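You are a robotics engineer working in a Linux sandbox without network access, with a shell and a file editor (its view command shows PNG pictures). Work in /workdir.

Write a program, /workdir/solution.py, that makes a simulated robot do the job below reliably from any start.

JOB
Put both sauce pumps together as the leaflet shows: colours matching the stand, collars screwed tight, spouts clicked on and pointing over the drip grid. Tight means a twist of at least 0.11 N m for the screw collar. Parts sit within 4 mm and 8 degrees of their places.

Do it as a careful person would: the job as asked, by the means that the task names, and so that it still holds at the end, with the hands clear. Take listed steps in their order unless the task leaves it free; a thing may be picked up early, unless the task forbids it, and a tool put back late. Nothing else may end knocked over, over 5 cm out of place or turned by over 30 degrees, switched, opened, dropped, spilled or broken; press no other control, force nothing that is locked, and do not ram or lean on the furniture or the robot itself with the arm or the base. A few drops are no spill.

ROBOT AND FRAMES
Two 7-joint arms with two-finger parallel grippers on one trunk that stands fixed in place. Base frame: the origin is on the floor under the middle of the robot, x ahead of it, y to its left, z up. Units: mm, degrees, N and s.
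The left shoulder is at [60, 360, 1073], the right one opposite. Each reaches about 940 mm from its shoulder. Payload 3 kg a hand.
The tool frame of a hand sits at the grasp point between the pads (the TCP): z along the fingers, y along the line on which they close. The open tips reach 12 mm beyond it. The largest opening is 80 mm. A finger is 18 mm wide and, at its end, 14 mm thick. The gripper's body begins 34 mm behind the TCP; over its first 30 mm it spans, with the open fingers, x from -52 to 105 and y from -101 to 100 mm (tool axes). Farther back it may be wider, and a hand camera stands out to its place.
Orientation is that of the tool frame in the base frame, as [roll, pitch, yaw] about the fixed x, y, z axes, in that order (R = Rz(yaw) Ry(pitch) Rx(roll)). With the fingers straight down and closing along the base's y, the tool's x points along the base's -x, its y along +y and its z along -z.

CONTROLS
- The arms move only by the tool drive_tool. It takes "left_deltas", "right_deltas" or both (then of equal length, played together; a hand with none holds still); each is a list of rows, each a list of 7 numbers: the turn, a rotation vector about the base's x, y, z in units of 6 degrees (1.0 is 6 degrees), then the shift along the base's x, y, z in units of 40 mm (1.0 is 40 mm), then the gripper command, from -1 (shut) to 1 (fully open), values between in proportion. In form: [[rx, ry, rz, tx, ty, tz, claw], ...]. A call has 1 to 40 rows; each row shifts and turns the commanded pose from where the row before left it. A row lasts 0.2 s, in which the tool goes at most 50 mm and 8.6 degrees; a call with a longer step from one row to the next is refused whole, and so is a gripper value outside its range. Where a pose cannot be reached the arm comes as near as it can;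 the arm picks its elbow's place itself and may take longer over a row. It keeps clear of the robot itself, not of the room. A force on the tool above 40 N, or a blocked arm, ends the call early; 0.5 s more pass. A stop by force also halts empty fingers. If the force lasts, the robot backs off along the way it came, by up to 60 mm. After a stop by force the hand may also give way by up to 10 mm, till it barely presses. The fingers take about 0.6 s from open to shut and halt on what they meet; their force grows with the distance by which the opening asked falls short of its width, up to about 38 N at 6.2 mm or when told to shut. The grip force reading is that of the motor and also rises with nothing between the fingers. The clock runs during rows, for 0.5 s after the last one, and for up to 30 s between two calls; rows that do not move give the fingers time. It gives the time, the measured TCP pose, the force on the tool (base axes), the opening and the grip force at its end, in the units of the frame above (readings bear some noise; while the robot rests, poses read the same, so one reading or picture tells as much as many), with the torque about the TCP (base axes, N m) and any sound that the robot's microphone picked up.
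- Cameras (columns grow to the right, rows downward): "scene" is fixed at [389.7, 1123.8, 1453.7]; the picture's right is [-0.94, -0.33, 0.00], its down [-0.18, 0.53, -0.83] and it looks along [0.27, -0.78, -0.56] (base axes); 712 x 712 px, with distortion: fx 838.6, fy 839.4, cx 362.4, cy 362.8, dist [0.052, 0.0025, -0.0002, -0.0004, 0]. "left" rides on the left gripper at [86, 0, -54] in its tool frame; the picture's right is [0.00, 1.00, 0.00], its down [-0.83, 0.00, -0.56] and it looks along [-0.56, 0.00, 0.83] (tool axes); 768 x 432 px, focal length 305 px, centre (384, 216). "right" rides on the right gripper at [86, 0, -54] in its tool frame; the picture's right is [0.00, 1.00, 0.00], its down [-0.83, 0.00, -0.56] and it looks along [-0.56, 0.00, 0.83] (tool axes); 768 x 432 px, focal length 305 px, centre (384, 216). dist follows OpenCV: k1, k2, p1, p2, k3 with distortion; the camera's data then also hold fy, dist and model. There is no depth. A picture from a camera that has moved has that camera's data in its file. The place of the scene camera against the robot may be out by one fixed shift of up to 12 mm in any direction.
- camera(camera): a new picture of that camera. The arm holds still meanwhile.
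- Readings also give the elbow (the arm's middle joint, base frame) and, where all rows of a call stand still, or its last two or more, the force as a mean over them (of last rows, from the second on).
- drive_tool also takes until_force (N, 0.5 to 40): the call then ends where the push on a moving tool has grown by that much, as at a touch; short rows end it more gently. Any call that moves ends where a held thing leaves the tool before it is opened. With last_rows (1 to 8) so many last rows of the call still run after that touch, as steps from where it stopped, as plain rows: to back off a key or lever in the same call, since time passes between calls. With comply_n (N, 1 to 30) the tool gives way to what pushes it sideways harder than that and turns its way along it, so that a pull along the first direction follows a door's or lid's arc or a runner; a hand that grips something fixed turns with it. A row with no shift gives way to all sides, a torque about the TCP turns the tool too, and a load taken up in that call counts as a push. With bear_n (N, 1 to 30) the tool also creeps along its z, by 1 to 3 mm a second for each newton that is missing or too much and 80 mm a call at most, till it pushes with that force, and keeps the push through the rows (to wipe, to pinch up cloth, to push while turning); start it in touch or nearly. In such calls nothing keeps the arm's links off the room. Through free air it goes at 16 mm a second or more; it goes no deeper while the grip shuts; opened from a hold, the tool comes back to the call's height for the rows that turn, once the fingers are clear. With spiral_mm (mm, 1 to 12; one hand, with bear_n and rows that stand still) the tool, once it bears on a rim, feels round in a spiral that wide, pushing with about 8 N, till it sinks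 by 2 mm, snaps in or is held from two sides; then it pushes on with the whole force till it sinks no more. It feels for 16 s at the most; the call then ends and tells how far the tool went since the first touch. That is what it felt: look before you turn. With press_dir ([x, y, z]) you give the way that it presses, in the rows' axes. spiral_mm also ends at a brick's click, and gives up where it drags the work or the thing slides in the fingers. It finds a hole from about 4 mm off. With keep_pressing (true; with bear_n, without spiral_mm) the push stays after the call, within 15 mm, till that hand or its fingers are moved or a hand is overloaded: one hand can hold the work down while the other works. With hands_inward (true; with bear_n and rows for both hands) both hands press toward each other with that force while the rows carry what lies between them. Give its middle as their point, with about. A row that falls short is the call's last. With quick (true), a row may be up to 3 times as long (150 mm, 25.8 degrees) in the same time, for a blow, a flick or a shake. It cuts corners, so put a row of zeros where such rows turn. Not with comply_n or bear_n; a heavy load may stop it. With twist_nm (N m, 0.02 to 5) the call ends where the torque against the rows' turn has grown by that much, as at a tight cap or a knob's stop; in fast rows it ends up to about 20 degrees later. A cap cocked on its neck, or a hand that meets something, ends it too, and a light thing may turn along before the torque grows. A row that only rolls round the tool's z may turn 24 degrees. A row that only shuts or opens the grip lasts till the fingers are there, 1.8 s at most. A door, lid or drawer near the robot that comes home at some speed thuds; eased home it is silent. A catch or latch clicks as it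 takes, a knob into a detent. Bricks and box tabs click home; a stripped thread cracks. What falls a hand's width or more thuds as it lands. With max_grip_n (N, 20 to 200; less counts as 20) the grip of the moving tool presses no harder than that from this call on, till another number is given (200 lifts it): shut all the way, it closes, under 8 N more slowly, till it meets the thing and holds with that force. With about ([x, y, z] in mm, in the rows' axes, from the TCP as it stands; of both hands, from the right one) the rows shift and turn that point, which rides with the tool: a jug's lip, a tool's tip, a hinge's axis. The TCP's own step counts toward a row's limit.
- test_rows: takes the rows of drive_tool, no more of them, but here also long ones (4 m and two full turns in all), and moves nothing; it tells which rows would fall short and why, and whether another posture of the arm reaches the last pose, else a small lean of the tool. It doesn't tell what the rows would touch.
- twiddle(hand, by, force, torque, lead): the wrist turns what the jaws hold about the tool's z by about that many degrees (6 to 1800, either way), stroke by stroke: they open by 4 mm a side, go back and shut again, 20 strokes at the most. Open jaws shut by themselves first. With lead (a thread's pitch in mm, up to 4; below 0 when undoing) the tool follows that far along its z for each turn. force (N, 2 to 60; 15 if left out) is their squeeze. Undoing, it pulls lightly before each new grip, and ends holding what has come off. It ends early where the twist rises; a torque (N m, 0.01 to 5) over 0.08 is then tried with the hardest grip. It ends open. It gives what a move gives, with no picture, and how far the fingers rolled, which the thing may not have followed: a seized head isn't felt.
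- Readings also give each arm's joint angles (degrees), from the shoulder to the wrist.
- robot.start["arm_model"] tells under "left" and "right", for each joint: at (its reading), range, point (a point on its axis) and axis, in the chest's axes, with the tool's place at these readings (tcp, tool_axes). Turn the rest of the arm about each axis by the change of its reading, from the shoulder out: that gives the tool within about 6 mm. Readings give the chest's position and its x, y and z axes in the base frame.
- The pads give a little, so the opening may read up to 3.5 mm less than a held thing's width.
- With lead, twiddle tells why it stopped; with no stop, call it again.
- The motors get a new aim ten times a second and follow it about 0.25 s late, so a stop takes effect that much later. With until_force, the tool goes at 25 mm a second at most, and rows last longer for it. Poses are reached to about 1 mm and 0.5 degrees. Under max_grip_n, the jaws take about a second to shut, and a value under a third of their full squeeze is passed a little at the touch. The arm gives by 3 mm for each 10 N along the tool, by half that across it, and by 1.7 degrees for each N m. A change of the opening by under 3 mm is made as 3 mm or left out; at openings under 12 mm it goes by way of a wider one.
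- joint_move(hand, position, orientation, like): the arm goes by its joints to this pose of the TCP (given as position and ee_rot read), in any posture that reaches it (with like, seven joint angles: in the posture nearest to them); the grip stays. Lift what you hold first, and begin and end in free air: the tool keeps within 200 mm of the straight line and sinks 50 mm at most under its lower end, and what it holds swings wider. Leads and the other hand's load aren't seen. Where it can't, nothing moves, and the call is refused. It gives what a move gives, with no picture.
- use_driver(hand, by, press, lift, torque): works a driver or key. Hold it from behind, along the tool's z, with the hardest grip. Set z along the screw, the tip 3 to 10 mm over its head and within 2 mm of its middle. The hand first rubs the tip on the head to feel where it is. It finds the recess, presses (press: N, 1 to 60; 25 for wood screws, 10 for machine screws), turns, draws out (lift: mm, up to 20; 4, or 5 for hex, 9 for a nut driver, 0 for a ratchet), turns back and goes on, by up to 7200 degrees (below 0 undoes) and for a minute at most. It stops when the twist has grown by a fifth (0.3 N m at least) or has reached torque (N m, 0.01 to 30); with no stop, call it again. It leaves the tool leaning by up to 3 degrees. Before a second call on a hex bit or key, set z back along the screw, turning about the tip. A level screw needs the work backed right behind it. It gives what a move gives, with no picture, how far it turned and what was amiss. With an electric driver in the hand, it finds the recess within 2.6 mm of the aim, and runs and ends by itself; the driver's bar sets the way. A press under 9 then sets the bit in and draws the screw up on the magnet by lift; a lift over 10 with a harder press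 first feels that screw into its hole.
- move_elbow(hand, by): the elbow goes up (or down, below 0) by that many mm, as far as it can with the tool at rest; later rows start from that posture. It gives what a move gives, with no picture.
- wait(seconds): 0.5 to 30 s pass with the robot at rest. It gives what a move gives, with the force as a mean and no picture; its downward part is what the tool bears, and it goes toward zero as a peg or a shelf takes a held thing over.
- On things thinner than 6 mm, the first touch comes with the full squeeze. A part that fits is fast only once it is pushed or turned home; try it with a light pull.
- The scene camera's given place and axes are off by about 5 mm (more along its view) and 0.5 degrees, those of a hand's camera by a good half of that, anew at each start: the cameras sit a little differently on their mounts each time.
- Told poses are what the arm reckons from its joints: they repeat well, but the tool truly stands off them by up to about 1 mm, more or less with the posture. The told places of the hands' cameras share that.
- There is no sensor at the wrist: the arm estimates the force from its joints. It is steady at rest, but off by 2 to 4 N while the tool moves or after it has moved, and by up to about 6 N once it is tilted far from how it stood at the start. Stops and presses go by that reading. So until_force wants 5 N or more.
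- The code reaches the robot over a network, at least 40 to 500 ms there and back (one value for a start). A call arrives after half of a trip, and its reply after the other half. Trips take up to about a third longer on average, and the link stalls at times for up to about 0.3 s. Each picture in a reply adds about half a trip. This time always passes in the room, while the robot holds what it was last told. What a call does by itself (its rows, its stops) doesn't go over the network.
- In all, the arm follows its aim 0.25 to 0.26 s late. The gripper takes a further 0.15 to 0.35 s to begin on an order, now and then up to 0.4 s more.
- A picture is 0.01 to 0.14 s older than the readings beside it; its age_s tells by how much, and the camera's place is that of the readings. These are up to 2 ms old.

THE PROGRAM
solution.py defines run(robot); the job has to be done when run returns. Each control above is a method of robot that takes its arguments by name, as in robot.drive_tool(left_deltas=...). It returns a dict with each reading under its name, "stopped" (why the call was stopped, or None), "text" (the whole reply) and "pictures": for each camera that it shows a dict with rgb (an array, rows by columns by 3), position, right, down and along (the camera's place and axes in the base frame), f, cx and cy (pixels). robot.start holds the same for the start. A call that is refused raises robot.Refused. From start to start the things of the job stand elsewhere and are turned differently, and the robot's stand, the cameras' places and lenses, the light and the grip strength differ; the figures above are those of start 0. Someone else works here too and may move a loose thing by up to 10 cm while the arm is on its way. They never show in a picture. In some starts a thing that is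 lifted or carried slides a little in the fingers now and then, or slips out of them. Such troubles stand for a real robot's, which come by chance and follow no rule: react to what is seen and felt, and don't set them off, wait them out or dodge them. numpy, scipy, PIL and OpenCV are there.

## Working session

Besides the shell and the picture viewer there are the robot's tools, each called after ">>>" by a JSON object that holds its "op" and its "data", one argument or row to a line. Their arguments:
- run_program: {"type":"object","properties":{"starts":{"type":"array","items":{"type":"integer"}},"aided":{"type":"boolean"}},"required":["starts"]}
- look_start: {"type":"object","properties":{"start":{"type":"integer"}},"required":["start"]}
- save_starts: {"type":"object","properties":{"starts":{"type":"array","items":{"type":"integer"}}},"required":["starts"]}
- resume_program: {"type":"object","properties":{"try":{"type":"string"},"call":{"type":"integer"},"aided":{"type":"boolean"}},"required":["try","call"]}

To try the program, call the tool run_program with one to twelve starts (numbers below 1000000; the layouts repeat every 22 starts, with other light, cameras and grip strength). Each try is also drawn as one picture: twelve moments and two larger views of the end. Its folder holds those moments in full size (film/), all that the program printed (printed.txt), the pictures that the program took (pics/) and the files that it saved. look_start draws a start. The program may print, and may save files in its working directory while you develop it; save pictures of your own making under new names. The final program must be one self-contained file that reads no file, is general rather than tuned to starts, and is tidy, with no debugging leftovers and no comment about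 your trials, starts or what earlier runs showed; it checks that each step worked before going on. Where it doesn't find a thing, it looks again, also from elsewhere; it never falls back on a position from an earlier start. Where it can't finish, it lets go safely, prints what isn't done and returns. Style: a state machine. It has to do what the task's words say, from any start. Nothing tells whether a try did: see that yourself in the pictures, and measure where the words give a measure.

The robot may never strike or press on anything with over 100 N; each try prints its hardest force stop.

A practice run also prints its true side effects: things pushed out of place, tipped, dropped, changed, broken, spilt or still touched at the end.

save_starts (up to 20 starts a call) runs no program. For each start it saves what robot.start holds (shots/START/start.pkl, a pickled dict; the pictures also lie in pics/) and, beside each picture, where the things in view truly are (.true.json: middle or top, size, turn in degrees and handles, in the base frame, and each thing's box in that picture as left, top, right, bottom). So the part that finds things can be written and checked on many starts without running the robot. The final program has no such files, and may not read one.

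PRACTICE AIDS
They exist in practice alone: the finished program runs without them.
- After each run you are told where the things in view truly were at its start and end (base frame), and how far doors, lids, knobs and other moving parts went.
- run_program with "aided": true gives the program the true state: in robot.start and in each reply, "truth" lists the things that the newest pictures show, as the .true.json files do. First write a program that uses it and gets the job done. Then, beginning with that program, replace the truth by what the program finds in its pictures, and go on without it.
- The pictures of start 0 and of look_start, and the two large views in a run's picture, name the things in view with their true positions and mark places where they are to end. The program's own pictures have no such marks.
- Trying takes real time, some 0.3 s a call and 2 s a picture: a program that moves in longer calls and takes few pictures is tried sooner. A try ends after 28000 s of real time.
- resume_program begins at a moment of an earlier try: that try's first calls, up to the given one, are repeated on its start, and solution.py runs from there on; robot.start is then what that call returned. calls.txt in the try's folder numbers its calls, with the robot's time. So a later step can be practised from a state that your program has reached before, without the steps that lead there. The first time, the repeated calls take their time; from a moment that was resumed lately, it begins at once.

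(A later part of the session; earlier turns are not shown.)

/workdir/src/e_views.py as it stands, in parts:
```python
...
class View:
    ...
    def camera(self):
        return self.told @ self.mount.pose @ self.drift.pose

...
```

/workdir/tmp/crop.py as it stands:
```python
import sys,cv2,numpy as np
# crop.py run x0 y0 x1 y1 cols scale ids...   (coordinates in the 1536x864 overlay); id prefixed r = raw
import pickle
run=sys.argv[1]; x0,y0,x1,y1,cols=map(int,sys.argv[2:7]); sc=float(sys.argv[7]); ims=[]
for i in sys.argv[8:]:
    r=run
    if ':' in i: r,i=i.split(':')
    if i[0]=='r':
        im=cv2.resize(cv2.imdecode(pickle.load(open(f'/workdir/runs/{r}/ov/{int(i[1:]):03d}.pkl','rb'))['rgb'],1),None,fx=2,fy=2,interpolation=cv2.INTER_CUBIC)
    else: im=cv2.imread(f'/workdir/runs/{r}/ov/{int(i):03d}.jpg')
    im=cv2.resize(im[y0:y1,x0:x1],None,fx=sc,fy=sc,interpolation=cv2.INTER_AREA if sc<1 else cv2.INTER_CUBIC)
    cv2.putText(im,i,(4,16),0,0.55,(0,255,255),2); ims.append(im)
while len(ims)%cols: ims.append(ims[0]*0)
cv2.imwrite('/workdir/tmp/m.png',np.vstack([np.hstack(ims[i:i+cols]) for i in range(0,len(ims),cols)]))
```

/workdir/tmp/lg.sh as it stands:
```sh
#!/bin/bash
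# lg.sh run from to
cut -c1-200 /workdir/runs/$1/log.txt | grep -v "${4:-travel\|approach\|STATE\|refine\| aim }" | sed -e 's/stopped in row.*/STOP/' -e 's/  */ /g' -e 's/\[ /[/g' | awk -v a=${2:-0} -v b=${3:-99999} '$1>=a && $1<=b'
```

```bash
cd /workdir && tmp/lg.sh 020_start10 0 3000 "travel\|STATE\|refine\| aim \|track\|follow\|load\|approach" | cut -c1-170 | head -150
```

```text
71 #44 furniture [0.74, 0.72, 0.74] [array([-0.6, 3.1, -2.5]), array([3.8, -1. , -7.7])]
71 #44 found sesame oil jar@[891.4 384.9 793.3] T0.8 err[1.4 -0.1 0.3] T0 0.74 0.48
71 #44 hint sesame oil jar [902.9 -243. 795.6] 0.34 -0.09
71 #44 found soy sauce jar@[886. -191.2 793. ] T0.0 err[1. -1.2 -0. ] T0 0.70 0.53
71 #44 hint soy sauce jar [789.3 654.2 795.3] 0.25 -0.31
71 #44 found barrel@[899.6 -270.8 793. ] T0.0 err[0.6 -1.8 0. ] T0 0.85 0.41
71 #44 found barrel@[807. 665.2 767.1] T71.5 err[0. 1.2 1.1] T71 0.74 0.41
71 #44 hint barrel [605.8 403.8 789. ] 0.24 -0.33
71 #44 found sesame oil spout@[688.7 575.4 758.9] T2.7 err[-0.3 0.4 -0.1] T0 0.80 0.38
71 #44 hint sesame oil spout [624.4 -141.9 747.2] 0.38 -0.21
71 #44 found soy sauce spout@[636.2 58.3 753.2] T11.9 err[0.2 -0.7 -0.8] T12 0.79 0.51
71 #44 hint soy sauce spout [631.1 -119.6 780. ] 0.32 0.07
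71 #44 found collar@[623.5 -123. 757.3] T0.0 err[-0.5 -1. 0.3] T0 0.87 0.58
71 #44 found collar@[610. 422.2 757.3] T0.0 err[0. 0.2 0.3] T0 0.71 0.53
71 #44 hint collar [667.3 463. 763.2] 0.33 -0.02
71 #44 found plunger@[677.3 -254.4 779.7] T0.0 err[0.3 -1.4 0.7] T0 0.82 0.38
71 #44 hint plunger [780.8 510.2 780.2] 0.71 0.03
71 #44 found spring@[741.1 -242.6 765. ] T0.0 err[0.1 -1.6 -0. ] T0 0.80 0.44
71 #44 found spring@[669.5 463.7 765. ] T0.0 err[0.5 0.7 -0. ] T0 0.68 0.53
71 #44 hint spring [953.6 -202.1 757.3] 0.47 0.28
71 #44 found ball@[704.9 44.6 747. ] T0.0 err[-0.1 -0.4 0. ] T0 0.59 0.69
71 #44 found ball@[986.4 -243.6 742.7] T0.0 err[281.4 -288.6 -4.3] T0 0.57 0.45
71 #44 hint ball [738. 300.5 748. ] 0.49 0.60
113 #52 hint plunger [780.3 509.3 780.2] 0.57 0.17
192 #96 hint plunger [780.1 509.4 780.4] 0.63 0.12
192 #96 plan sesame oil jar@[891.4 384.9 793.3] T0.8 err[1.4 -0.1 0.3] T0 left 0.91 [0. 0. 74.] 20.00 20.68 80.00 None
199 #98 -> sesame oil jar@[889.6 386.9 792.6] T0.7 err[-0.4 1.9 -0.4] T0 0.82 0.48 <47>
202 #100 -> sesame oil jar@[889.5 386.8 792.2] T0.6 err[-0.5 1.8 -0.8] T0 0.75 0.36 <48>
209 #104 closed 69.80 70
219 #111 SLID
226 #115 touch [717.5 243.8 820.7] [-0.6 0.2 -0.3]
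228 #116 touch [717.7 243.7 820.6] [-1. 0.2 0.4]
228 #116 inserted 2.92 [-1. 0.2 0.4] STOP
230 #117 SETBACK the sesame oil jar did not go in
244 #126 touch [717.2 244.2 820.7] [-0.6 -0.7 1.1]
245 #127 touch [717.3 244.1 820.6] [-0.3 -0.6 0.7]
245 #127 inserted 2.88 [-0.3 -0.6 0.7] STOP
248 #128 SETBACK the sesame oil jar did not go in
259 #137 touch [715.2 245.1 862. ] [0.6 -0.1 -0.8]
260 #138 touch [715.6 244.4 861.4] [-0.1 0.5 -0.7]
260 #138 inserted 43.43 [-0.1 0.5 -0.7] STOP
262 #139 SETBACK the sesame oil jar did not go in
265 #142 SLID
274 #148 touch [719.2 244.2 861.7] [-0.2 -0.8 0.4]
275 #149 touch [719.2 244.5 861.8] [-0.7 -0.5 0.7]
275 #149 inserted 46.96 [-0.7 -0.5 0.7] STOP
276 #150 SETBACK the sesame oil jar did not go in
287 #157 put down [0.7 0.4 4.8] [-0.2 -1. 1.2] STOP
292 #160 plan sesame oil jar@[696.5 -57.7 797.8] T0.2 err[0.5 1.3 -15.2] T1 left 0.00 [0. 0. 74.] 0.00 0.24 71.00 None
298 #163 -> sesame oil jar@[695.8 -57.3 793. ] T0.0 err[-0.2 1.7 -0. ] T0 0.82 0.18 <64>
300 #165 -> sesame oil jar@[695.9 -57.3 793. ] T0.0 err[-21.1 86.7 -0. ] T0 0.06 -0.48 <65>
300 #165 SETBACK the sesame oil jar is no longer where it was
321 #175 found sesame oil jar@[718.2 -145.2 793. ] T0.0 err[1.2 -1.2 -0. ] T0 0.70 0.36
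321 #175 plan sesame oil jar@[718.2 -145.2 793. ] T0.0 err[1.2 -1.2 -0. ] T0 left 0.63 [0. 0. 74.] 20.00 20.00 80.00 None
334 #179 -> sesame oil jar@[717.8 -142.2 793. ] T0.0 err[0.8 1.8 -0. ] T0 0.80 0.31 <70>
337 #181 -> sesame oil jar@[717.9 -142.3 793. ] T0.0 err[0.9 1.7 -0. ] T0 0.77 0.16 <71>
344 #185 closed 69.80 70
350 #190 SLID
361 #196 touch [716.2 243. 821.4] [-0.4 -0.6 0.6]
362 #197 touch [716.2 242.9 821.1] [0.1 -0.8 0.9]
362 #197 inserted 2.94 [0.1 -0.8 0.9] STOP
365 #198 SETBACK the sesame oil jar did not go in
376 #207 touch [716.4 246.3 863.1] [0.2 0. -0.6]
378 #208 touch [716.4 246.2 863.1] [0.5 -0.2 0.5]
378 #208 inserted 44.56 [0.5 -0.2 0.5] STOP
379 #209 SETBACK the sesame oil jar did not go in
393 #218 touch [716.9 244.1 821.2] [0.3 -1.3 0.2]
394 #219 touch [716.9 244. 821.2] [-0.3 -0.9 -0.4]
394 #219 inserted 2.82 [-0.3 -0.9 -0.4] STOP
397 #220 SETBACK the sesame oil jar did not go in
410 #229 touch [716.5 244.2 821.2] [0.7 -0.8 1.2]
412 #230 touch [716.8 244.2 821.1] [-0.4 -1.1 0.6]
412 #230 inserted 2.70 [-0.4 -1.1 0.6] STOP
414 #231 SETBACK the sesame oil jar did not go in
418 #234 SLID
425 #238 put down [0.4 0.3 0.7] [-0.4 -1. 0.8] STOP
430 #241 plan sesame oil jar@[696.3 -57.9 793. ] T0.0 err[1.3 2.1 -24. ] T1 left 0.00 [0. 0. 74.] 0.00 0.00 71.00 None
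436 #244 -> sesame oil jar@[695.7 -58.4 793. ] T0.0 err[-0.3 1.6 -0. ] T0 0.80 0.15 <87>
439 #246 -> sesame oil jar@[695.3 -58.5 793. ] T0.0 err[-0.7 1.5 -0. ] T0 0.70 0.31 <88>
445 #250 closed 55.80 56
464 #261 touch [715.6 241.7 822.5] [0.4 -1.4 0.3]
465 #262 touch [715.6 241.7 822.5] [0.5 -1.2 0.6]
465 #262 inserted 0.58 [0.5 -1.2 0.6] STOP
477 #271 inspect sesame oil jar@[716.1 242.1 793. ] T0.2 err[-0.9 1.1 0. ] T0 0.73 [0.2 -1. 8.8] -179.76 <93> <94>
477 #271 plan soy sauce jar@[886. -191.2 793. ] T0.0 err[1. -1.2 -0. ] T0 right 5.17 [0. 0. 74.] 30.00 30.00 63.00 [714. -16. 748.]
485 #274 -> soy sauce jar@[885.1 -191. 793. ] T0.0 err[0.1 -1. -0. ] T0 0.75 0.29 <95>
488 #276 -> soy sauce jar@[885.3 -190.9 793. ] T0.0 err[0.3 -0.9 -0. ] T0 0.61 0.39 <96>
495 #280 closed 55.80 56
508 #289 put down [-0.3 0.5 0.2] [-2.7 -0.6 -0.2] STOP
513 #292 plan soy sauce jar@[713.7 -15.3 793. ] T0.0 err[-0.3 0.7 -25. ] T0 left 0.00 [0. 0. 74.] 0.00 0.00 71.00 None
523 #296 -> soy sauce jar@[715. -16.4 793. ] T0.0 err[1. -0.4 -0. ] T0 0.69 0.27 <100>
526 #298 -> soy sauce jar@[714.7 -16.4 793. ] T0.0 err[0.7 -0.4 -0. ] T0 0.62 0.37 <101>
533 #302 closed 55.80 56
553 #313 touch [807.7 232.2 822.8] [-0.1 -0.8 1.1]
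554 #314 touch [807.8 232.2 822.8] [-0.3 -1.1 0.9]
554 #314 inserted 0.67 [-0.3 -1.1 0.9] STOP
566 #323 inspect soy sauce jar@[807.7 231.3 792.9] T0.5 err[-1.3 0.3 -0.1] T0 0.64 [0.1 -0.5 8.4] -179.82 <106> <107>
566 #323 plan barrel@[807. 665.2 767.1] T71.5 err[0. 1.2 1.1] T71 left 1.21 [0. 0. 104.7] 30.00 41.51 41.00 None
571 #325 -> barrel@[805.4 665.7 767.3] T71.2 err[-1.6 1.7 1.3] T71 0.86 0.36 <108>
574 #327 -> barrel@[805.4 666.1 767.6] T71.1 err[-1.6 2.1 1.6] T71 0.80 0.32 <109>
581 #331 closed 24.50 26
600 #342 touch [715.8 240.7 864.9] [0.9 0.3 0.1]
601 #343 touch [716.4 240.8 864.7] [0.7 -0.4 -0.4]
601 #343 inserted 1.25 [0.7 -0.4 -0.4] STOP
613 #351 inspect barrel@[717.9 239.4 812.8] T0.8 err[-0.1 -0.6 -0.2] T0 0.64 [1.8 -2.8 19.9] 0.69 <114> <115>
615 #353 bore empty [717.6 240. 803.9] <116>
615 #353 plan barrel@[899.6 -270.8 793. ] T0.0 err[0.6 -1.8 0. ] T0 right 4.98 [0. 0. 104.6] 45.00 45.00 41.00 [744.8 -124.7 752.2]
626 #357 -> barrel@[898.2 -270. 793. ] T0.0 err[-0.8 -1. 0. ] T0 0.57 0.07 <117>
629 #359 -> barrel@[898.3 -269.9 793. ] T0.0 err[-0.7 -0.9 0. ] T0 0.76 0.21 <118>
637 #363 closed 25.60 26
652 #372 put down [-0.3 -0.4 0.4] [1. -0.4 -1.6] STOP
657 #375 plan barrel@[701.8 -100.3 771.9] T68.6 err[-0.2 0.7 -24.1] T69 left 0.65 [0. 0. 104.7] 30.00 38.60 41.00 None
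665 #379 -> barrel@[699.8 -99.7 770.8] T65.3 err[-2.2 1.3 -0.2] T68 0.71 0.23 <122>
668 #381 -> barrel@[700.6 -100.1 771. ] T67.1 err[-1.4 0.9 0. ] T68 0.77 0.13 <123>
675 #385 closed 25.60 26
696 #398 touch [810.5 233.7 866.1] [-1.2 -1.3 1.2]
697 #399 touch [810.6 233.7 866.1] [-1.5 -1.1 1.1]
697 #399 inserted -0.05 [-1.5 -1.1 1.1] STOP
709 #407 inspect barrel@[810.7 231.9 812.9] T1.4 err[0.7 -0.1 -0.1] T0 0.68 [3.4 0.7 19.9] 0.63 <128> <129>
712 #409 bore empty [809.5 232.3 804. ] <130>
712 #409 plan ball@[704.9 44.6 747. ] T0.0 err[-0.1 -0.4 0. ] T0 left 1.00 [0. 0. 13.] 0.00 0.00 21.00 None
716 #411 -> ball@[704.4 42.6 747. ] T0.0 err[-0.6 -2.4 0. ] T0 0.34 <131>
718 #413 -> ball@[704.4 43.6 747. ] T0.0 err[-0.6 -1.4 0. ] T0 0.34 <132>
725 #417 closed 0.00 14
730 #420 SETBACK the ball was not gripped as planned
751 #430 hint ball [1284.8 -328.8 752. ] 0 0.80
829 #475 found ball@[708. 41.2 747. ] T0.0 err[2. -3.8 0. ] T11 0.62 0.61
829 #475 hint ball [645.4 674.8 745.9] 0.21 0.25
829 #475 plan ball@[708. 41.2 747. ] T0.0 err[2. -3.8 0. ] T11 left 1.90 [0. 0. 15.8] 30.00 30.00 21.00 None
836 #477 -> ball@[705.5 41.7 747. ] T0.0 err[-0.5 -3.3 0. ] T11 0.34 <158>
839 #479 -> ball@[705.5 41.7 747. ] T0.0 err[-0.5 -3.3 0. ] T11 0.34 <159>
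846 #483 closed 12.20 14
862 #494 inserted 0.16 [0.6 -1. 0.5] None
869 #500 bore ball [377.9 169.8] <164>
869 #500 SETBACK the ball can't be taken where it lies
954 #546 hint ball [648.5 676.1 745.7] 0.21 0.32
954 #546 SETBACK no ball is to be found
1037 #590 hint ball [902.2 665.5 746.8] 0.61 -0.48
1037 #590 SETBACK no ball is to be found
1120 #634 hint ball [646.2 677.2 744.7] 0.16 0.25
1120 #634 SETBACK no ball is to be found
1202 #678 found ball@[738.2 305.9 747. ] T0.0 err[1.2 1.9 0. ] T120 0.49 0.44
1202 #678 hint ball [642.8 677.9 745.6] 0.19 0.11
1202 #678 plan ball@[738.2 305.9 747. ] T0.0 err[1.2 1.9 0. ] T120 left 4.29 [5.5 0. 15.7] 45.00 45.00 21.00 None
1210 #680 -> ball@[738.7 302.9 747. ] T0.0 err[1.7 -1.1 0. ] T120 0.35 <250>
1213 #682 -> ball@[738.2 302.4 747. ] T0.0 err[1.2 -1.6 0. ] T120 0.32 <251>
1220 #686 closed 0.00 14
1224 #689 SETBACK the ball was not gripped as planned
1241 #700 hint ball [966. -87.7 747.4] 0 0.96
1319 #744 hint ball [736.1 304.7 745.9] 0.46 0.63
```

```bash
cd /workdir && tmp/lg.sh 020_start10 1319 9000 "travel\|STATE\|refine\| aim \|track\|follow\|load" | cut -c1-170 | head -70; tmp/lg.sh 020_start10 712 735 "xxx" | cut -c1-170; python tmp/crop.py 020_start10 468 150 1068 700 3 0.8 131 132 158 159 250 251
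```

```text
1319 #744 hint ball [736.1 304.7 745.9] 0.46 0.63
1319 #744 SETBACK no ball is to be found
1406 #788 found ball@[737.9 305.4 747. ] T0.0 err[0.9 1.4 0. ] T120 0.53 0.56
1406 #788 hint ball [652.2 673.6 746.3] 0.19 0.30
1406 #788 plan ball@[737.9 305.4 747. ] T0.0 err[0.9 1.4 0. ] T120 left 7.28 [5.5 0. 15.7] 45.00 45.00 21.00 None
1418 #790 -> ball@[738.9 303.4 747. ] T0.0 err[1.9 -0.6 0. ] T120 0.35 <298>
1420 #792 -> ball@[738.9 302.9 747. ] T0.0 err[1.9 -1.1 0. ] T120 0.33 <299>
1423 #793 approach [0.2 -0.1 -0.1] [-1.9 -1.1 0.7] None
1424 #794 approach [-0.4 0.4 -0.3] [-1.2 -0.4 0. ] None
1425 #795 approach [-0.2 -0.2 0.5] [-0.2 -0.3 1. ] None
1427 #796 closed 0.00 14
1432 #799 SETBACK the ball was not gripped as planned
1448 #810 hint ball [964.6 -94.8 748.7] 0 0.95
1526 #854 found ball@[740.3 303.1 743.6] T0.0 err[3.3 -0.9 -3.4] T120 0.57 0.51
1526 #854 hint ball [944.3 -240.6 746.5] 0.68 -0.59
1526 #854 SETBACK the ball can't be taken where it lies
1542 #862 hint ball [964.6 -97.6 747.3] 0 0.93
1619 #906 found ball@[736.3 304.2 747. ] T0.0 err[-0.7 0.2 0. ] T120 0.51 0.63
1619 #906 hint ball [646.2 677.6 745.4] 0.19 0.28
1619 #906 SETBACK the ball can't be taken where it lies
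1633 #914 hint ball [963.4 -89.6 746.9] 0 0.95
1708 #958 found ball@[737.1 306. 747. ] T0.0 err[0.1 2. 0. ] T120 0.54 0.63
1708 #958 hint ball [588.2 669. 747. ] 0.41 -0.09
1708 #958 plan ball@[737.1 306. 747. ] T0.0 err[0.1 2. 0. ] T120 left 10.29 [5.5 0. 15.7] 45.00 45.00 21.00 None
1720 #960 -> ball@[738.6 303. 747. ] T0.0 err[1.6 -1. 0. ] T120 0.35 <375>
1722 #962 -> ball@[738.6 303. 747. ] T0.0 err[1.6 -1. 0. ] T120 0.33 <376>
1724 #963 approach [-0.8 0.1 0.3] [-1.5 -1.8 0.6] None
1726 #964 approach [0.5 0.2 -0.7] [-1.6 -0.3 0.3] None
1727 #965 approach [-0. -0.1 0.2] [-1.5 -0.6 -0.3] None
1729 #966 closed 0.00 14
1734 #969 SETBACK the ball was not gripped as planned
1751 #980 hint ball [952.7 -99.6 747.4] 0 0.91
1830 #1024 found ball@[736.9 301.6 749.9] T0.0 err[-0.1 -2.4 2.9] T120 0.51 0.68
1830 #1024 hint ball [663.5 676.4 747.7] 0.21 0.33
1830 #1024 SETBACK the ball can't be taken where it lies
1844 #1032 hint ball [1020.6 -20.2 746. ] 0 1.13
1921 #1076 hint ball [738.6 305. 744.3] 0.45 0.54
1921 #1076 found ball@[736.4 304.3 744.2] T0.0 err[-0.6 0.3 -2.8] T120 0.50 0.57
1921 #1076 SETBACK the ball can't be taken where it lies
1936 #1084 hint ball [569.5 600.7 757.8] 0.36 0.95
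2012 #1128 found ball@[737.8 301.4 747. ] T0.0 err[0.8 -2.6 0. ] T120 0.52 0.69
2012 #1128 hint ball [944.5 -241. 746.3] 0.67 -0.44
2012 #1128 SETBACK the ball can't be taken where it lies
2027 #1136 hint ball [1020.4 -19.2 746.7] 0 1.12
2103 #1180 hint ball [740.1 303.9 744. ] 0.55 0.40
2103 #1180 SETBACK no ball is to be found
2186 #1224 hint ball [902.4 664.9 746.1] 0.65 -0.51
2186 #1224 SETBACK no ball is to be found
2194 #1225 cpu 144.81
712 #408 travel left [791.7 165.1 915.3] 865.00 [16.8 48.8 2.2 68. -18.3 65.2 -79. ] 0.69 None
712 #409 bore empty [809.5 232.3 804. ] <130>
712 #409 STATE advance barrel
712 #409 STATE choose ball
712 #409 plan ball@[704.9 44.6 747. ] T0.0 err[-0.1 -0.4 0. ] T0 left 1.00 [0. 0. 13.] 0.00 0.00 21.00 None
712 #409 STATE pick ball
716 #410 travel left [704.9 44.6 878. ] 865.00 [22.7 42.5 4.2 84.5 -3.8 53.1 -62.1] 1.08 None
716 #411 -> ball@[704.4 42.6 747. ] T0.0 err[-0.6 -2.4 0. ] T0 0.34 <131>
718 #413 -> ball@[704.4 43.6 747. ] T0.0 err[-0.6 -1.4 0. ] T0 0.34 <132>
721 #414 approach [0.1 0.5 -0.1] [-0.5 -0.5 1.3] None
722 #415 approach [0.7 0.2 0.1] [-0.4 -1. 1.4] None
724 #416 approach [0.2 0.1 0. ] [0.5 -1.2 2. ] None
725 #417 closed 0.00 14
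730 #420 SETBACK the ball was not gripped as planned
730 #420 STATE recover ball
730 #420 STATE choose ball
730 #420 STATE search ball
733 #422 travel left [705. 120.1 932.7] 865.00 [24. 32.5 -4.2 93.1 2.6 54.4 -71. ] 0.57 None
```

View /workdir/tmp/m.png

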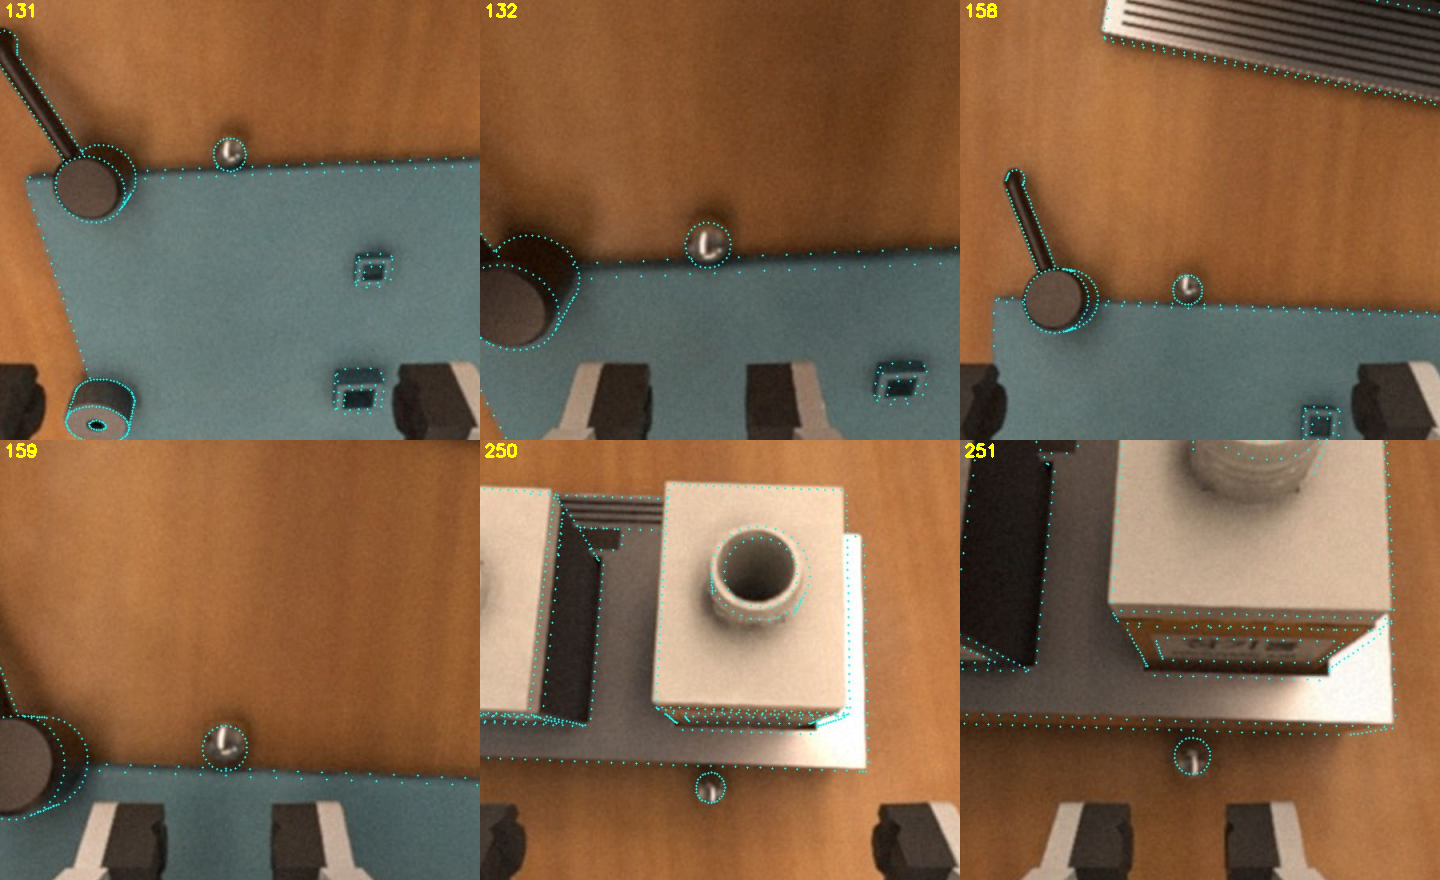

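```bash
cd /workdir && for s in 2 5 8 9 18; do echo "== $s"; grep -n -B7 -A3 "slipped out" runs/020_start$s/log.txt | grep -v "STATE\|track\|follow\|approach" | cut -c1-220 | sed -e 's/  */ /g'; done; ls runs/020_start5; sed -n 188,198p runs/020_start5/calls.txt | cut -c1-300
```

```text
== 2
53-120 #48 -> sesame oil jar@[906.4 657.5 794.5] T1.0 err[0.4 0.5 1.5] T0 0.85 0.39 <23>
57-128 #52 closed 69.80 70
58-128 #53 load sesame oil jar@[906. 656.9 794.5] T1.1 err[ 0. -0.1 1.5] T0 sup0.36->0.85 d[ 0.2 -0.4 0.2] r[ 0.1 -0.7 0.2] gap69.8 <24>
60:132 #55 SETBACK the sesame oil jar slipped out of the fingers
== 5
214-340 #188 -> barrel@[653.1 -87.1 768.1] T72.9 err[-0.9 -0.1 1.1] T73 0.82 0.34 <58>
218-346 #192 closed 24.40 26
219-346 #193 load barrel@[653.4 -87.3 768.4] T72.9 err[-0.6 -0.3 1.4] T73 sup0.67->0.87 d[ 0.1 -0.1 0.1] r[ 0.6 -0.2 -0.4] gap24.4 <59>
221:350 #195 SETBACK the barrel slipped out of the fingers
== 8
493-614 #377 -> spring@[ 773.7 -125.2 765. ] T0.0 err[-0.3 -0.2 -0. ] T0 0.59 -0.06 <109>
497-620 #381 closed 14.80 15.20
498-620 #382 load spring@[ 773.7 -125.2 765.3] T0.3 err[-0.3 -1.2 0.3] T1 sup0.39->0.62 d[-2.1 -0.2 0.5] r[-0.4 1.8 -0.1] gap14.8 <110>
500:623 #384 SETBACK the spring slipped out of the fingers
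== 9
133-228 #109 -> barrel@[812.1 407.4 793. ] T0.0 err[ 0.1 -0.6 0. ] T0 0.71 0.21 <39>
137-235 #113 closed 24.60 26
138-235 #114 load barrel@[811.8 407.8 793.2] T0.2 err[-0.2 -0.2 0.2] T0 sup0.62->0.78 d[ 0.2 0.5 -0.3] r[-0.1 0.1 -0. ] gap24.6 <40>
140:239 #116 SETBACK the barrel slipped out of the fingers
--
765-1218 #588 closed 27.30 28
766-1218 #589 load sesame oil spout@[710.3 580.1 759.2] T0.2 err[-0.7 0.1 0.2] T0 sup0.62->0.82 d[ 1.1 0.4 -0.8] r[ 0.2 -1. -0.2] gap27.3 <162>
769-1223 #592 travel left [769.3 183. 971.9] 865.00 [-11.1 40. -0.1 85.8 0.7 54. -45. ] 38.00 stopped (left hand): the held thing left the tool; the commanded pose is now the measured one
770-1223 #592 SETBACK the left arm was stopped on its way
772:1223 #592 SETBACK the sesame oil spout slipped out of the fingers
== 18
381-547 #301 load plunger@[745.5 418.4 780.2] T0.2 err[0.5 0.4 0.2] T0 sup0.62->0.68 d[ 1.1 -0.2 -1. ] r[-0.3 -1.5 -0.1] gap10.0 <91>
384-554 #304 >> heard: thud
385-554 #304 travel left [839.9 140.5 967.5] 865.00 [ 3.3 44.1 -2.6 73. -4.9 70.6 -38.9] 136.10 stopped (left hand): the held thing left the tool; the commanded pose is now the measured one
386-554 #304 SETBACK the left arm was stopped on its way
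388:554 #304 SETBACK the plunger slipped out of the fingers
calls.txt
film
film.png
log.txt
ov
pics
printed.txt
solution.py
188 340.3 s camera
189 342.1 s drive_tool
190 343.6 s drive_tool
191 344.7 s drive_tool
192 346.4 s drive_tool
193 346.5 s camera
194 347.8 s drive_tool
195 349.9 s drive_tool
196 353.2 s joint_move
197 356.2 s joint_move
198 358.6 s drive_tool
```

```bash
cd /workdir && tmp/lg.sh 020_start5 0 420 "STATE\|track\|approach\| aim " | cut -c1-200 | tail -42; ls runs/020_start5/film runs/020_start5/pics | head -30; python tmp/crop.py 020_start5 0 0 1536 864 2 0.5 57 58 59 60
```

```text
299 #161 travel left [801.3 337.2 886.5] 865.00 [5.9 45.5 -3.2 78.6 -9. 54.5 -173.7] 2.65 None
299 #162 -> barrel@[809. 336.1 768. ] T72.9 err[-0. -0.9 1. ] T73 0.79 0.26 <52>
302 #164 -> barrel@[809.1 336.3 768.1] T72.8 err[0.1 -0.7 1.1] T73 0.72 0.23 <53>
308 #168 closed 25.20 26.40
308 #169 load barrel@[809.4 336.1 768.4] T72.8 err[-0.6 0.1 1.4] T73 sup0.38->0.60 d[0.6 0.4 -0.1] r[-0.5 0.3 -0.2] gap25.2 <54>
308 #169 follow 0.73 0.38 0.59 [-0.6 0.3 0.1] [0.3 0.3 0.1]
319 #173 travel left [660.3 -81.8 907.5] 887.33 [33. 41. 3.1 85. 4.9 46.1 64.7] 0.33 None
320 #175 load barrel@[653.9 -86.2 884.7] T73.1 err[-0.1 -0.2 0.7] T73 sup0.39->0.60 d[0.5 0.4 -0.3] r[-0.7 0.3 -0.4] gap25.2 <55>
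320 #175 follow 0.71 0.39 0.58 [-0.5 0.3 0.3] [0.4 0.2 0.2]
322 #177 load barrel@[654.8 -86.6 792.6] T73.8 err[-0.2 0.4 0.6] T74 sup0.36->0.60 d[0.6 0.4 -0.3] r[-0.6 0.3 -0.4] gap25.2 <56>
322 #177 follow 0.73 0.36 0.58 [-0.5 0.3 0.3] [0.4 0.3 0.2]
326 #179 put down [0. -0.6 0.3] [0.2 -0.3 2.7] STOP
330 #182 plan barrel@[653.9 -86.3 768. ] T73.1 err[-1.1 0.7 -24. ] T74 left 1.35 [0. 0. 104.7] 30.00 43.12 41.00 None
336 #184 travel left [610.8 -110.7 899.7] 865.00 [48.1 40.6 0.1 89.6 -55.4 54.5 -66.7] 1.91 None
338 #186 -> barrel@[653.1 -87. 768.2] T72.8 err[-0.9 -0. 1.2] T73 0.88 0.32 <57>
340 #188 -> barrel@[653.1 -87.1 768.1] T72.9 err[-0.9 -0.1 1.1] T73 0.82 0.34 <58>
346 #192 closed 24.40 26
346 #193 load barrel@[653.4 -87.3 768.4] T72.9 err[-0.6 -0.3 1.4] T73 sup0.67->0.87 d[0.1 -0.1 0.1] r[0.6 -0.2 -0.4] gap24.4 <59>
346 #193 follow 0.37 0.67 0.86 [-0.1 -0.2 0. ] [-0.1 -0.2 0.5]
350 #195 SETBACK the barrel slipped out of the fingers
353 #196 >> heard: thud, thud
353 #196 travel left [430. 650. 1030.] 865.00 [-29.2 -10.6 -8.8 136.9 -1.7 53.4 -6.7] 2.46 None
356 #197 travel right [632.5 -160.8 934.5] 865.00 [15.8 19.2 3.4 114. -1.3 46.9 -55.2] 0.82 None
362 #200 travel right [576.9 -86.3 934.5] 865.00 [24.6 15.9 3.5 119.1 -1.5 44.8 29. ] 0.70 None
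364 #202 travel right [643.1 -45.7 944.9] 865.00 [27.2 26.4 -1. 101.6 13.5 50.8 93.1] 0.18 None
371 #204 travel right [718.8 -126.4 934.5] 865.00 [19.8 34.2 -0.4 89.8 0.5 55.8 -131. ] 0.96 None
376 #206 travel right [600.1 100.1 999. ] 865.00 [39.2 32.5 1.6 82.8 -1.1 64.8 41. ] 0.18 None
378 #208 travel right [600.1 -99.9 999. ] 865.00 [27.6 12.9 -2. 112.7 0.5 54.3 25.3] 1.81 None
380 #210 travel right [600.1 -299.9 999. ] 865.00 [22.7 4.2 -16.5 124.9 1.3 51. 5.6] 3.50 None
382 #212 travel right [750.1 -249.9 999. ] 865.00 [9. 30.5 0.2 86.1 -0.3 63.7 9.3] 0.41 None
384 #214 travel right [720.1 0.1 999. ] 865.00 [28.1 42.6 1. 65.9 -1. 71.7 29.2] 0.47 None
387 #216 travel right [680.1 80.1 999. ] 865.00 [63. 55. -50.5 60.9 40. 79.6 109.9] 3.02 None
389 #218 travel right [730.1 -99.9 999. ] 865.00 [35.6 35.9 -19.4 79.3 12.2 67. 104.8] 0.54 None
394 #220 travel right [730.1 -289.9 999. ] 865.00 [0.8 25.7 6.1 93.9 -3. 60.6 -82.4] 2.63 None
396 #222 travel right [720.1 -59.9 999. ] 865.00 [26.6 35.7 -2.9 77.5 2.1 66.8 -66.5] 1.52 None
400 #224 travel right [740.1 -119.9 999. ] 865.00 [16.7 34.8 3.8 79.1 -2.5 66. -159.3] 0.97 None
405 #226 travel right [430. -650. 1030.] 865.00 [-30.1 -10.6 -7.8 137. -1.8 53.3 -6.8] 1.51 None
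407 #227 travel left [600.1 700.1 999. ] 865.00 [-35.8 19.3 3.9 103.5 -1.8 57.1 -30.9] 0.84 None
412 #230 travel left [750.1 620.1 999. ] 865.00 [-24.8 38.9 5.9 72.5 -3.9 69. -18.9] 0.85 None
413 #232 travel left [750.1 380.1 999. ] 865.00 [1.2 28.8 -3.6 88.8 2. 62.6 -2.9] 0.68 None
416 #234 travel left [600.1 480.1 999. ] 865.00 [-27. 5.8 14.7 122.7 -1.5 51.6 -11.4] 2.19 None
419 #236 travel left [600.1 240.1 999. ] 865.00 [5.1 5.7 7.5 122.8 -0.7 51.4 13. ] 2.03 None
runs/020_start5/film:
00_0s.png
01_36s.png
02_109s.png
03_158s.png
04_226s.png
05_320s.png
06_396s.png
07_556s.png
08_767s.png
09_948s.png
10_1110s.png
11_1288s.png

runs/020_start5/pics:
000_left.json
000_left.png
000_right.json
000_right.png
000_scene.json
000_scene.png
003_right.json
003_right.png
006_right.json
006_right.png
008_right.json
008_right.png
010_right.json
010_right.png
013_right.json[ WARN:0@0.032] global loadsave.cpp:275 findDecoder imread_('/workdir/runs/020_start5/ov/060.jpg'): can't open/read file: check file path/integrity
Traceback (most recent call last):
  File "/workdir/tmp/crop.py", line 11, in <module>
    im=cv2.resize(im[y0:y1,x0:x1],None,fx=sc,fy=sc,interpolation=cv2.INTER_AREA if sc<1 else cv2.INTER_CUBIC)
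                  ~~^^^^^^^^^^^^^
TypeError: 'NoneType' object is not subscriptable
```

View /workdir/tmp/m.png

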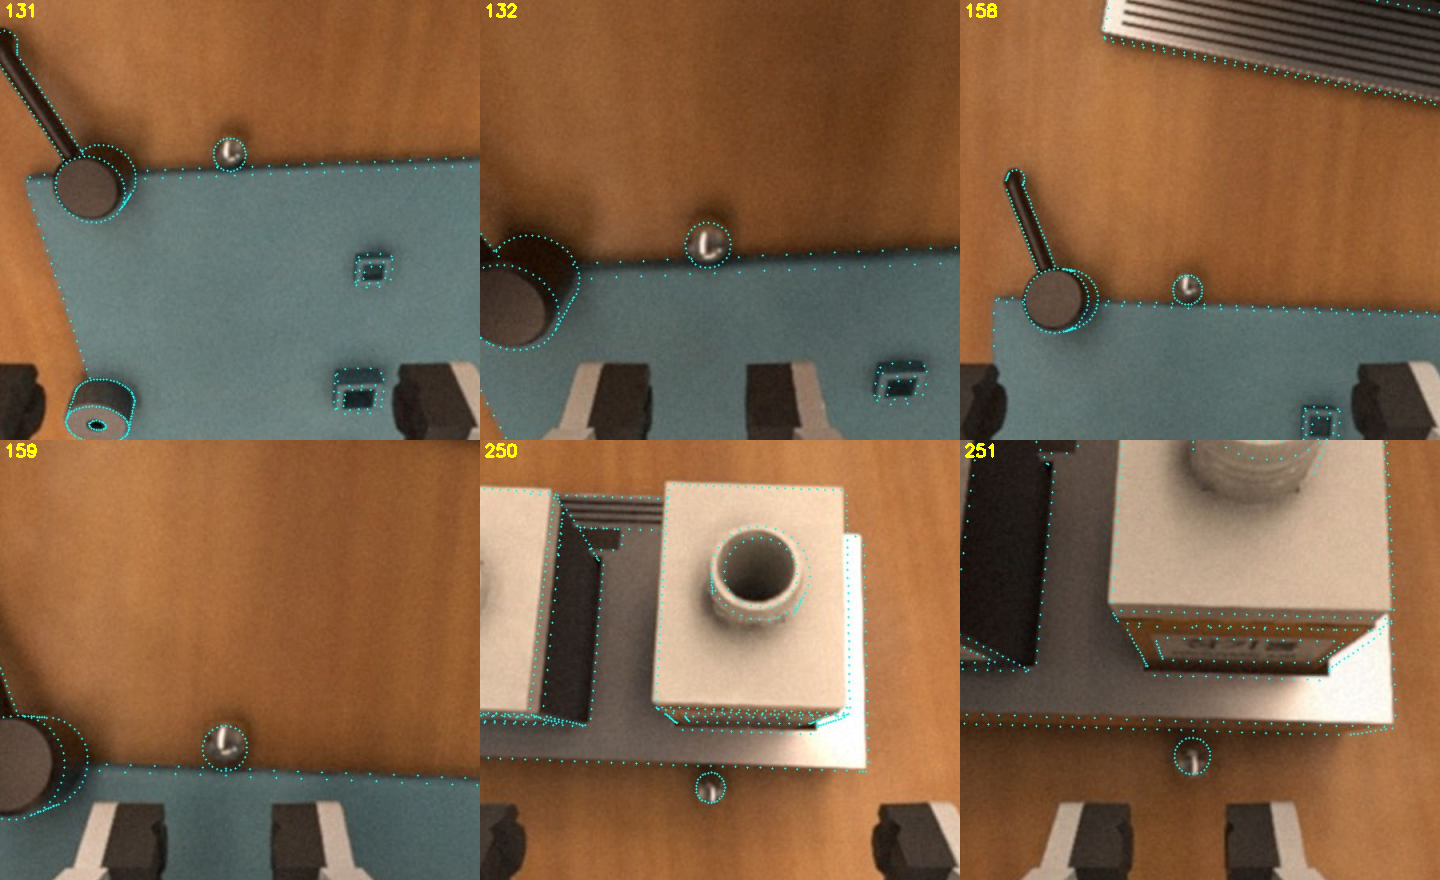

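```bash
cd /workdir && cat > solution.py <<'E'
import numpy as np
def run(robot):
    print(robot.start['text'][:900])
    for c in ('left','scene'):
        r=robot.camera(camera=c)
    print([ (t['name'],np.round(t['centre']),t['tilt']) for t in r['truth'] if 'barrel' in t['name']])
    r=robot.wait(seconds=1); print(r['left_finger_gap'], r['left_finger_force'])
E
```

```text
(no output)
```

>>> {"op": "resume_program", "data": {
  "try": "020_start5",
  "call": 195,
  "aided": true
}}

```text
start 5: the program ran to its end; ended at 352 s after 3 calls; force stops 0; side effects: pump lid oil on the floor; picture: runs/021_start5/film.png
truly, at the start (base frame, mm): pump stand middle [749.0, 163.0, 765.0], turned 146.0 degrees; sesame oil jar middle [952.0, 540.0, 789.0], turned 166.0 degrees; pump barrel middle [809.0, 337.0, 767.0], turned -6.0 degrees; valve ball middle [621.0, 540.0, 755.0], turned 149.0 degrees; pump spring middle [748.0, 419.0, 765.0], turned 107.0 degrees; pump plunger middle [786.0, 440.0, 779.0], turned -85.0 degrees; soy sauce jar middle [857.0, -329.0, 789.0], turned -64.0 degrees; pump barrel middle [812.0, -33.0, 767.0], turned 17.0 degrees; valve ball middle [771.0, -110.0, 755.0], turned 160.0 degrees; pump spring middle [602.0, -134.0, 765.0], turned 180.0 degrees; pump plunger middle [736.0, 33.0, 747.0], turned 5.0 degrees; screw collar middle [635.0, 358.0, 757.0], turned 45.0 degrees; sesame oil spout middle [638.0, 603.0, 759.0], turned -96.0 degrees; screw collar middle [592.0, -17.0, 754.0], turned -165.0 degrees; soy sauce spout middle [696.0, -183.0, 759.0], turned 37.0 degrees; pump rack middle [752.0, -159.0, 782.0], turned -84.0 degrees
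truly, at the end (base frame, mm): pump stand middle [749.0, 163.0, 765.0], turned 146.0 degrees; sesame oil jar middle [776.0, 120.0, 793.0], turned 146.0 degrees; pump barrel middle [495.0, -736.0, 19.0], turned 82.0 degrees; valve ball middle [621.0, 540.0, 755.0], turned 149.0 degrees; pump spring middle [748.0, 419.0, 765.0], turned 107.0 degrees; pump plunger middle [786.0, 440.0, 779.0], turned -85.0 degrees; soy sauce jar middle [700.0, 172.0, 793.0], turned -34.0 degrees; pump barrel middle [776.0, 120.0, 813.0], turned -34.0 degrees; valve ball middle [771.0, -110.0, 755.0], turned 160.0 degrees; pump spring middle [596.0, -159.0, 756.0], turned 165.0 degrees; pump plunger middle [736.0, 33.0, 747.0], turned 5.0 degrees; screw collar middle [635.0, 358.0, 757.0], turned 45.0 degrees; sesame oil spout middle [638.0, 603.0, 759.0], turned -96.0 degrees; screw collar middle [592.0, -17.0, 754.0], turned -165.0 degrees; soy sauce spout middle [696.0, -183.0, 759.0], turned 37.0 degrees; pump rack middle [752.0, -159.0, 782.0], turned -84.0 degrees
clock: 349.9
left_position: [610.0, -111.4, 899.6]
left_ee_rot: [179.7, -42.8, 29.3]
left_contact_force: [0.4, -1.6, -0.6]
left_moment: [0.27, -0.03, 0.23]
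left_finger_gap: 18.5
left_finger_force: 0.1
left_joint angles: [47.6, 40.3, 0.5, 90.0, -55.6, 54.0, -66.6]
left_elbow: [239.1, 161.9, 1260.9]
right_position: [429.9, -650.2, 1029.9]
right_ee_rot: [-179.9, -0.1, 150.0]
right_contact_force: [1.1, 0.5, 0.0]
right_moment: [-0.1, 0.16, 0.14]
right_finger_gap: 24.4
right_finger_force: 0.1
right_joint angles: [-30.2, -10.4, -7.7, 136.7, -1.9, 53.7, -6.6]
right_elbow: [74.9, -381.1, 1399.0]
left joints allow a turn about the tool's z of: [140.0, -240.0]
chest position: [-0.1, 0.0, 1073.2]
chest axes: [[1.0, 0.0, 0.0], [0.0, 1.0, 0.0], [0.0, 0.0, 1.0]]
stopped in row 6 (left hand): the held thing left the tool; the commanded pose is now the measured one
[('pump barrel', array([ 399., -234.,   77.]), 132), ('pump barrel', array([776., 120., 813.]), 0)]
0.0 2.3
```

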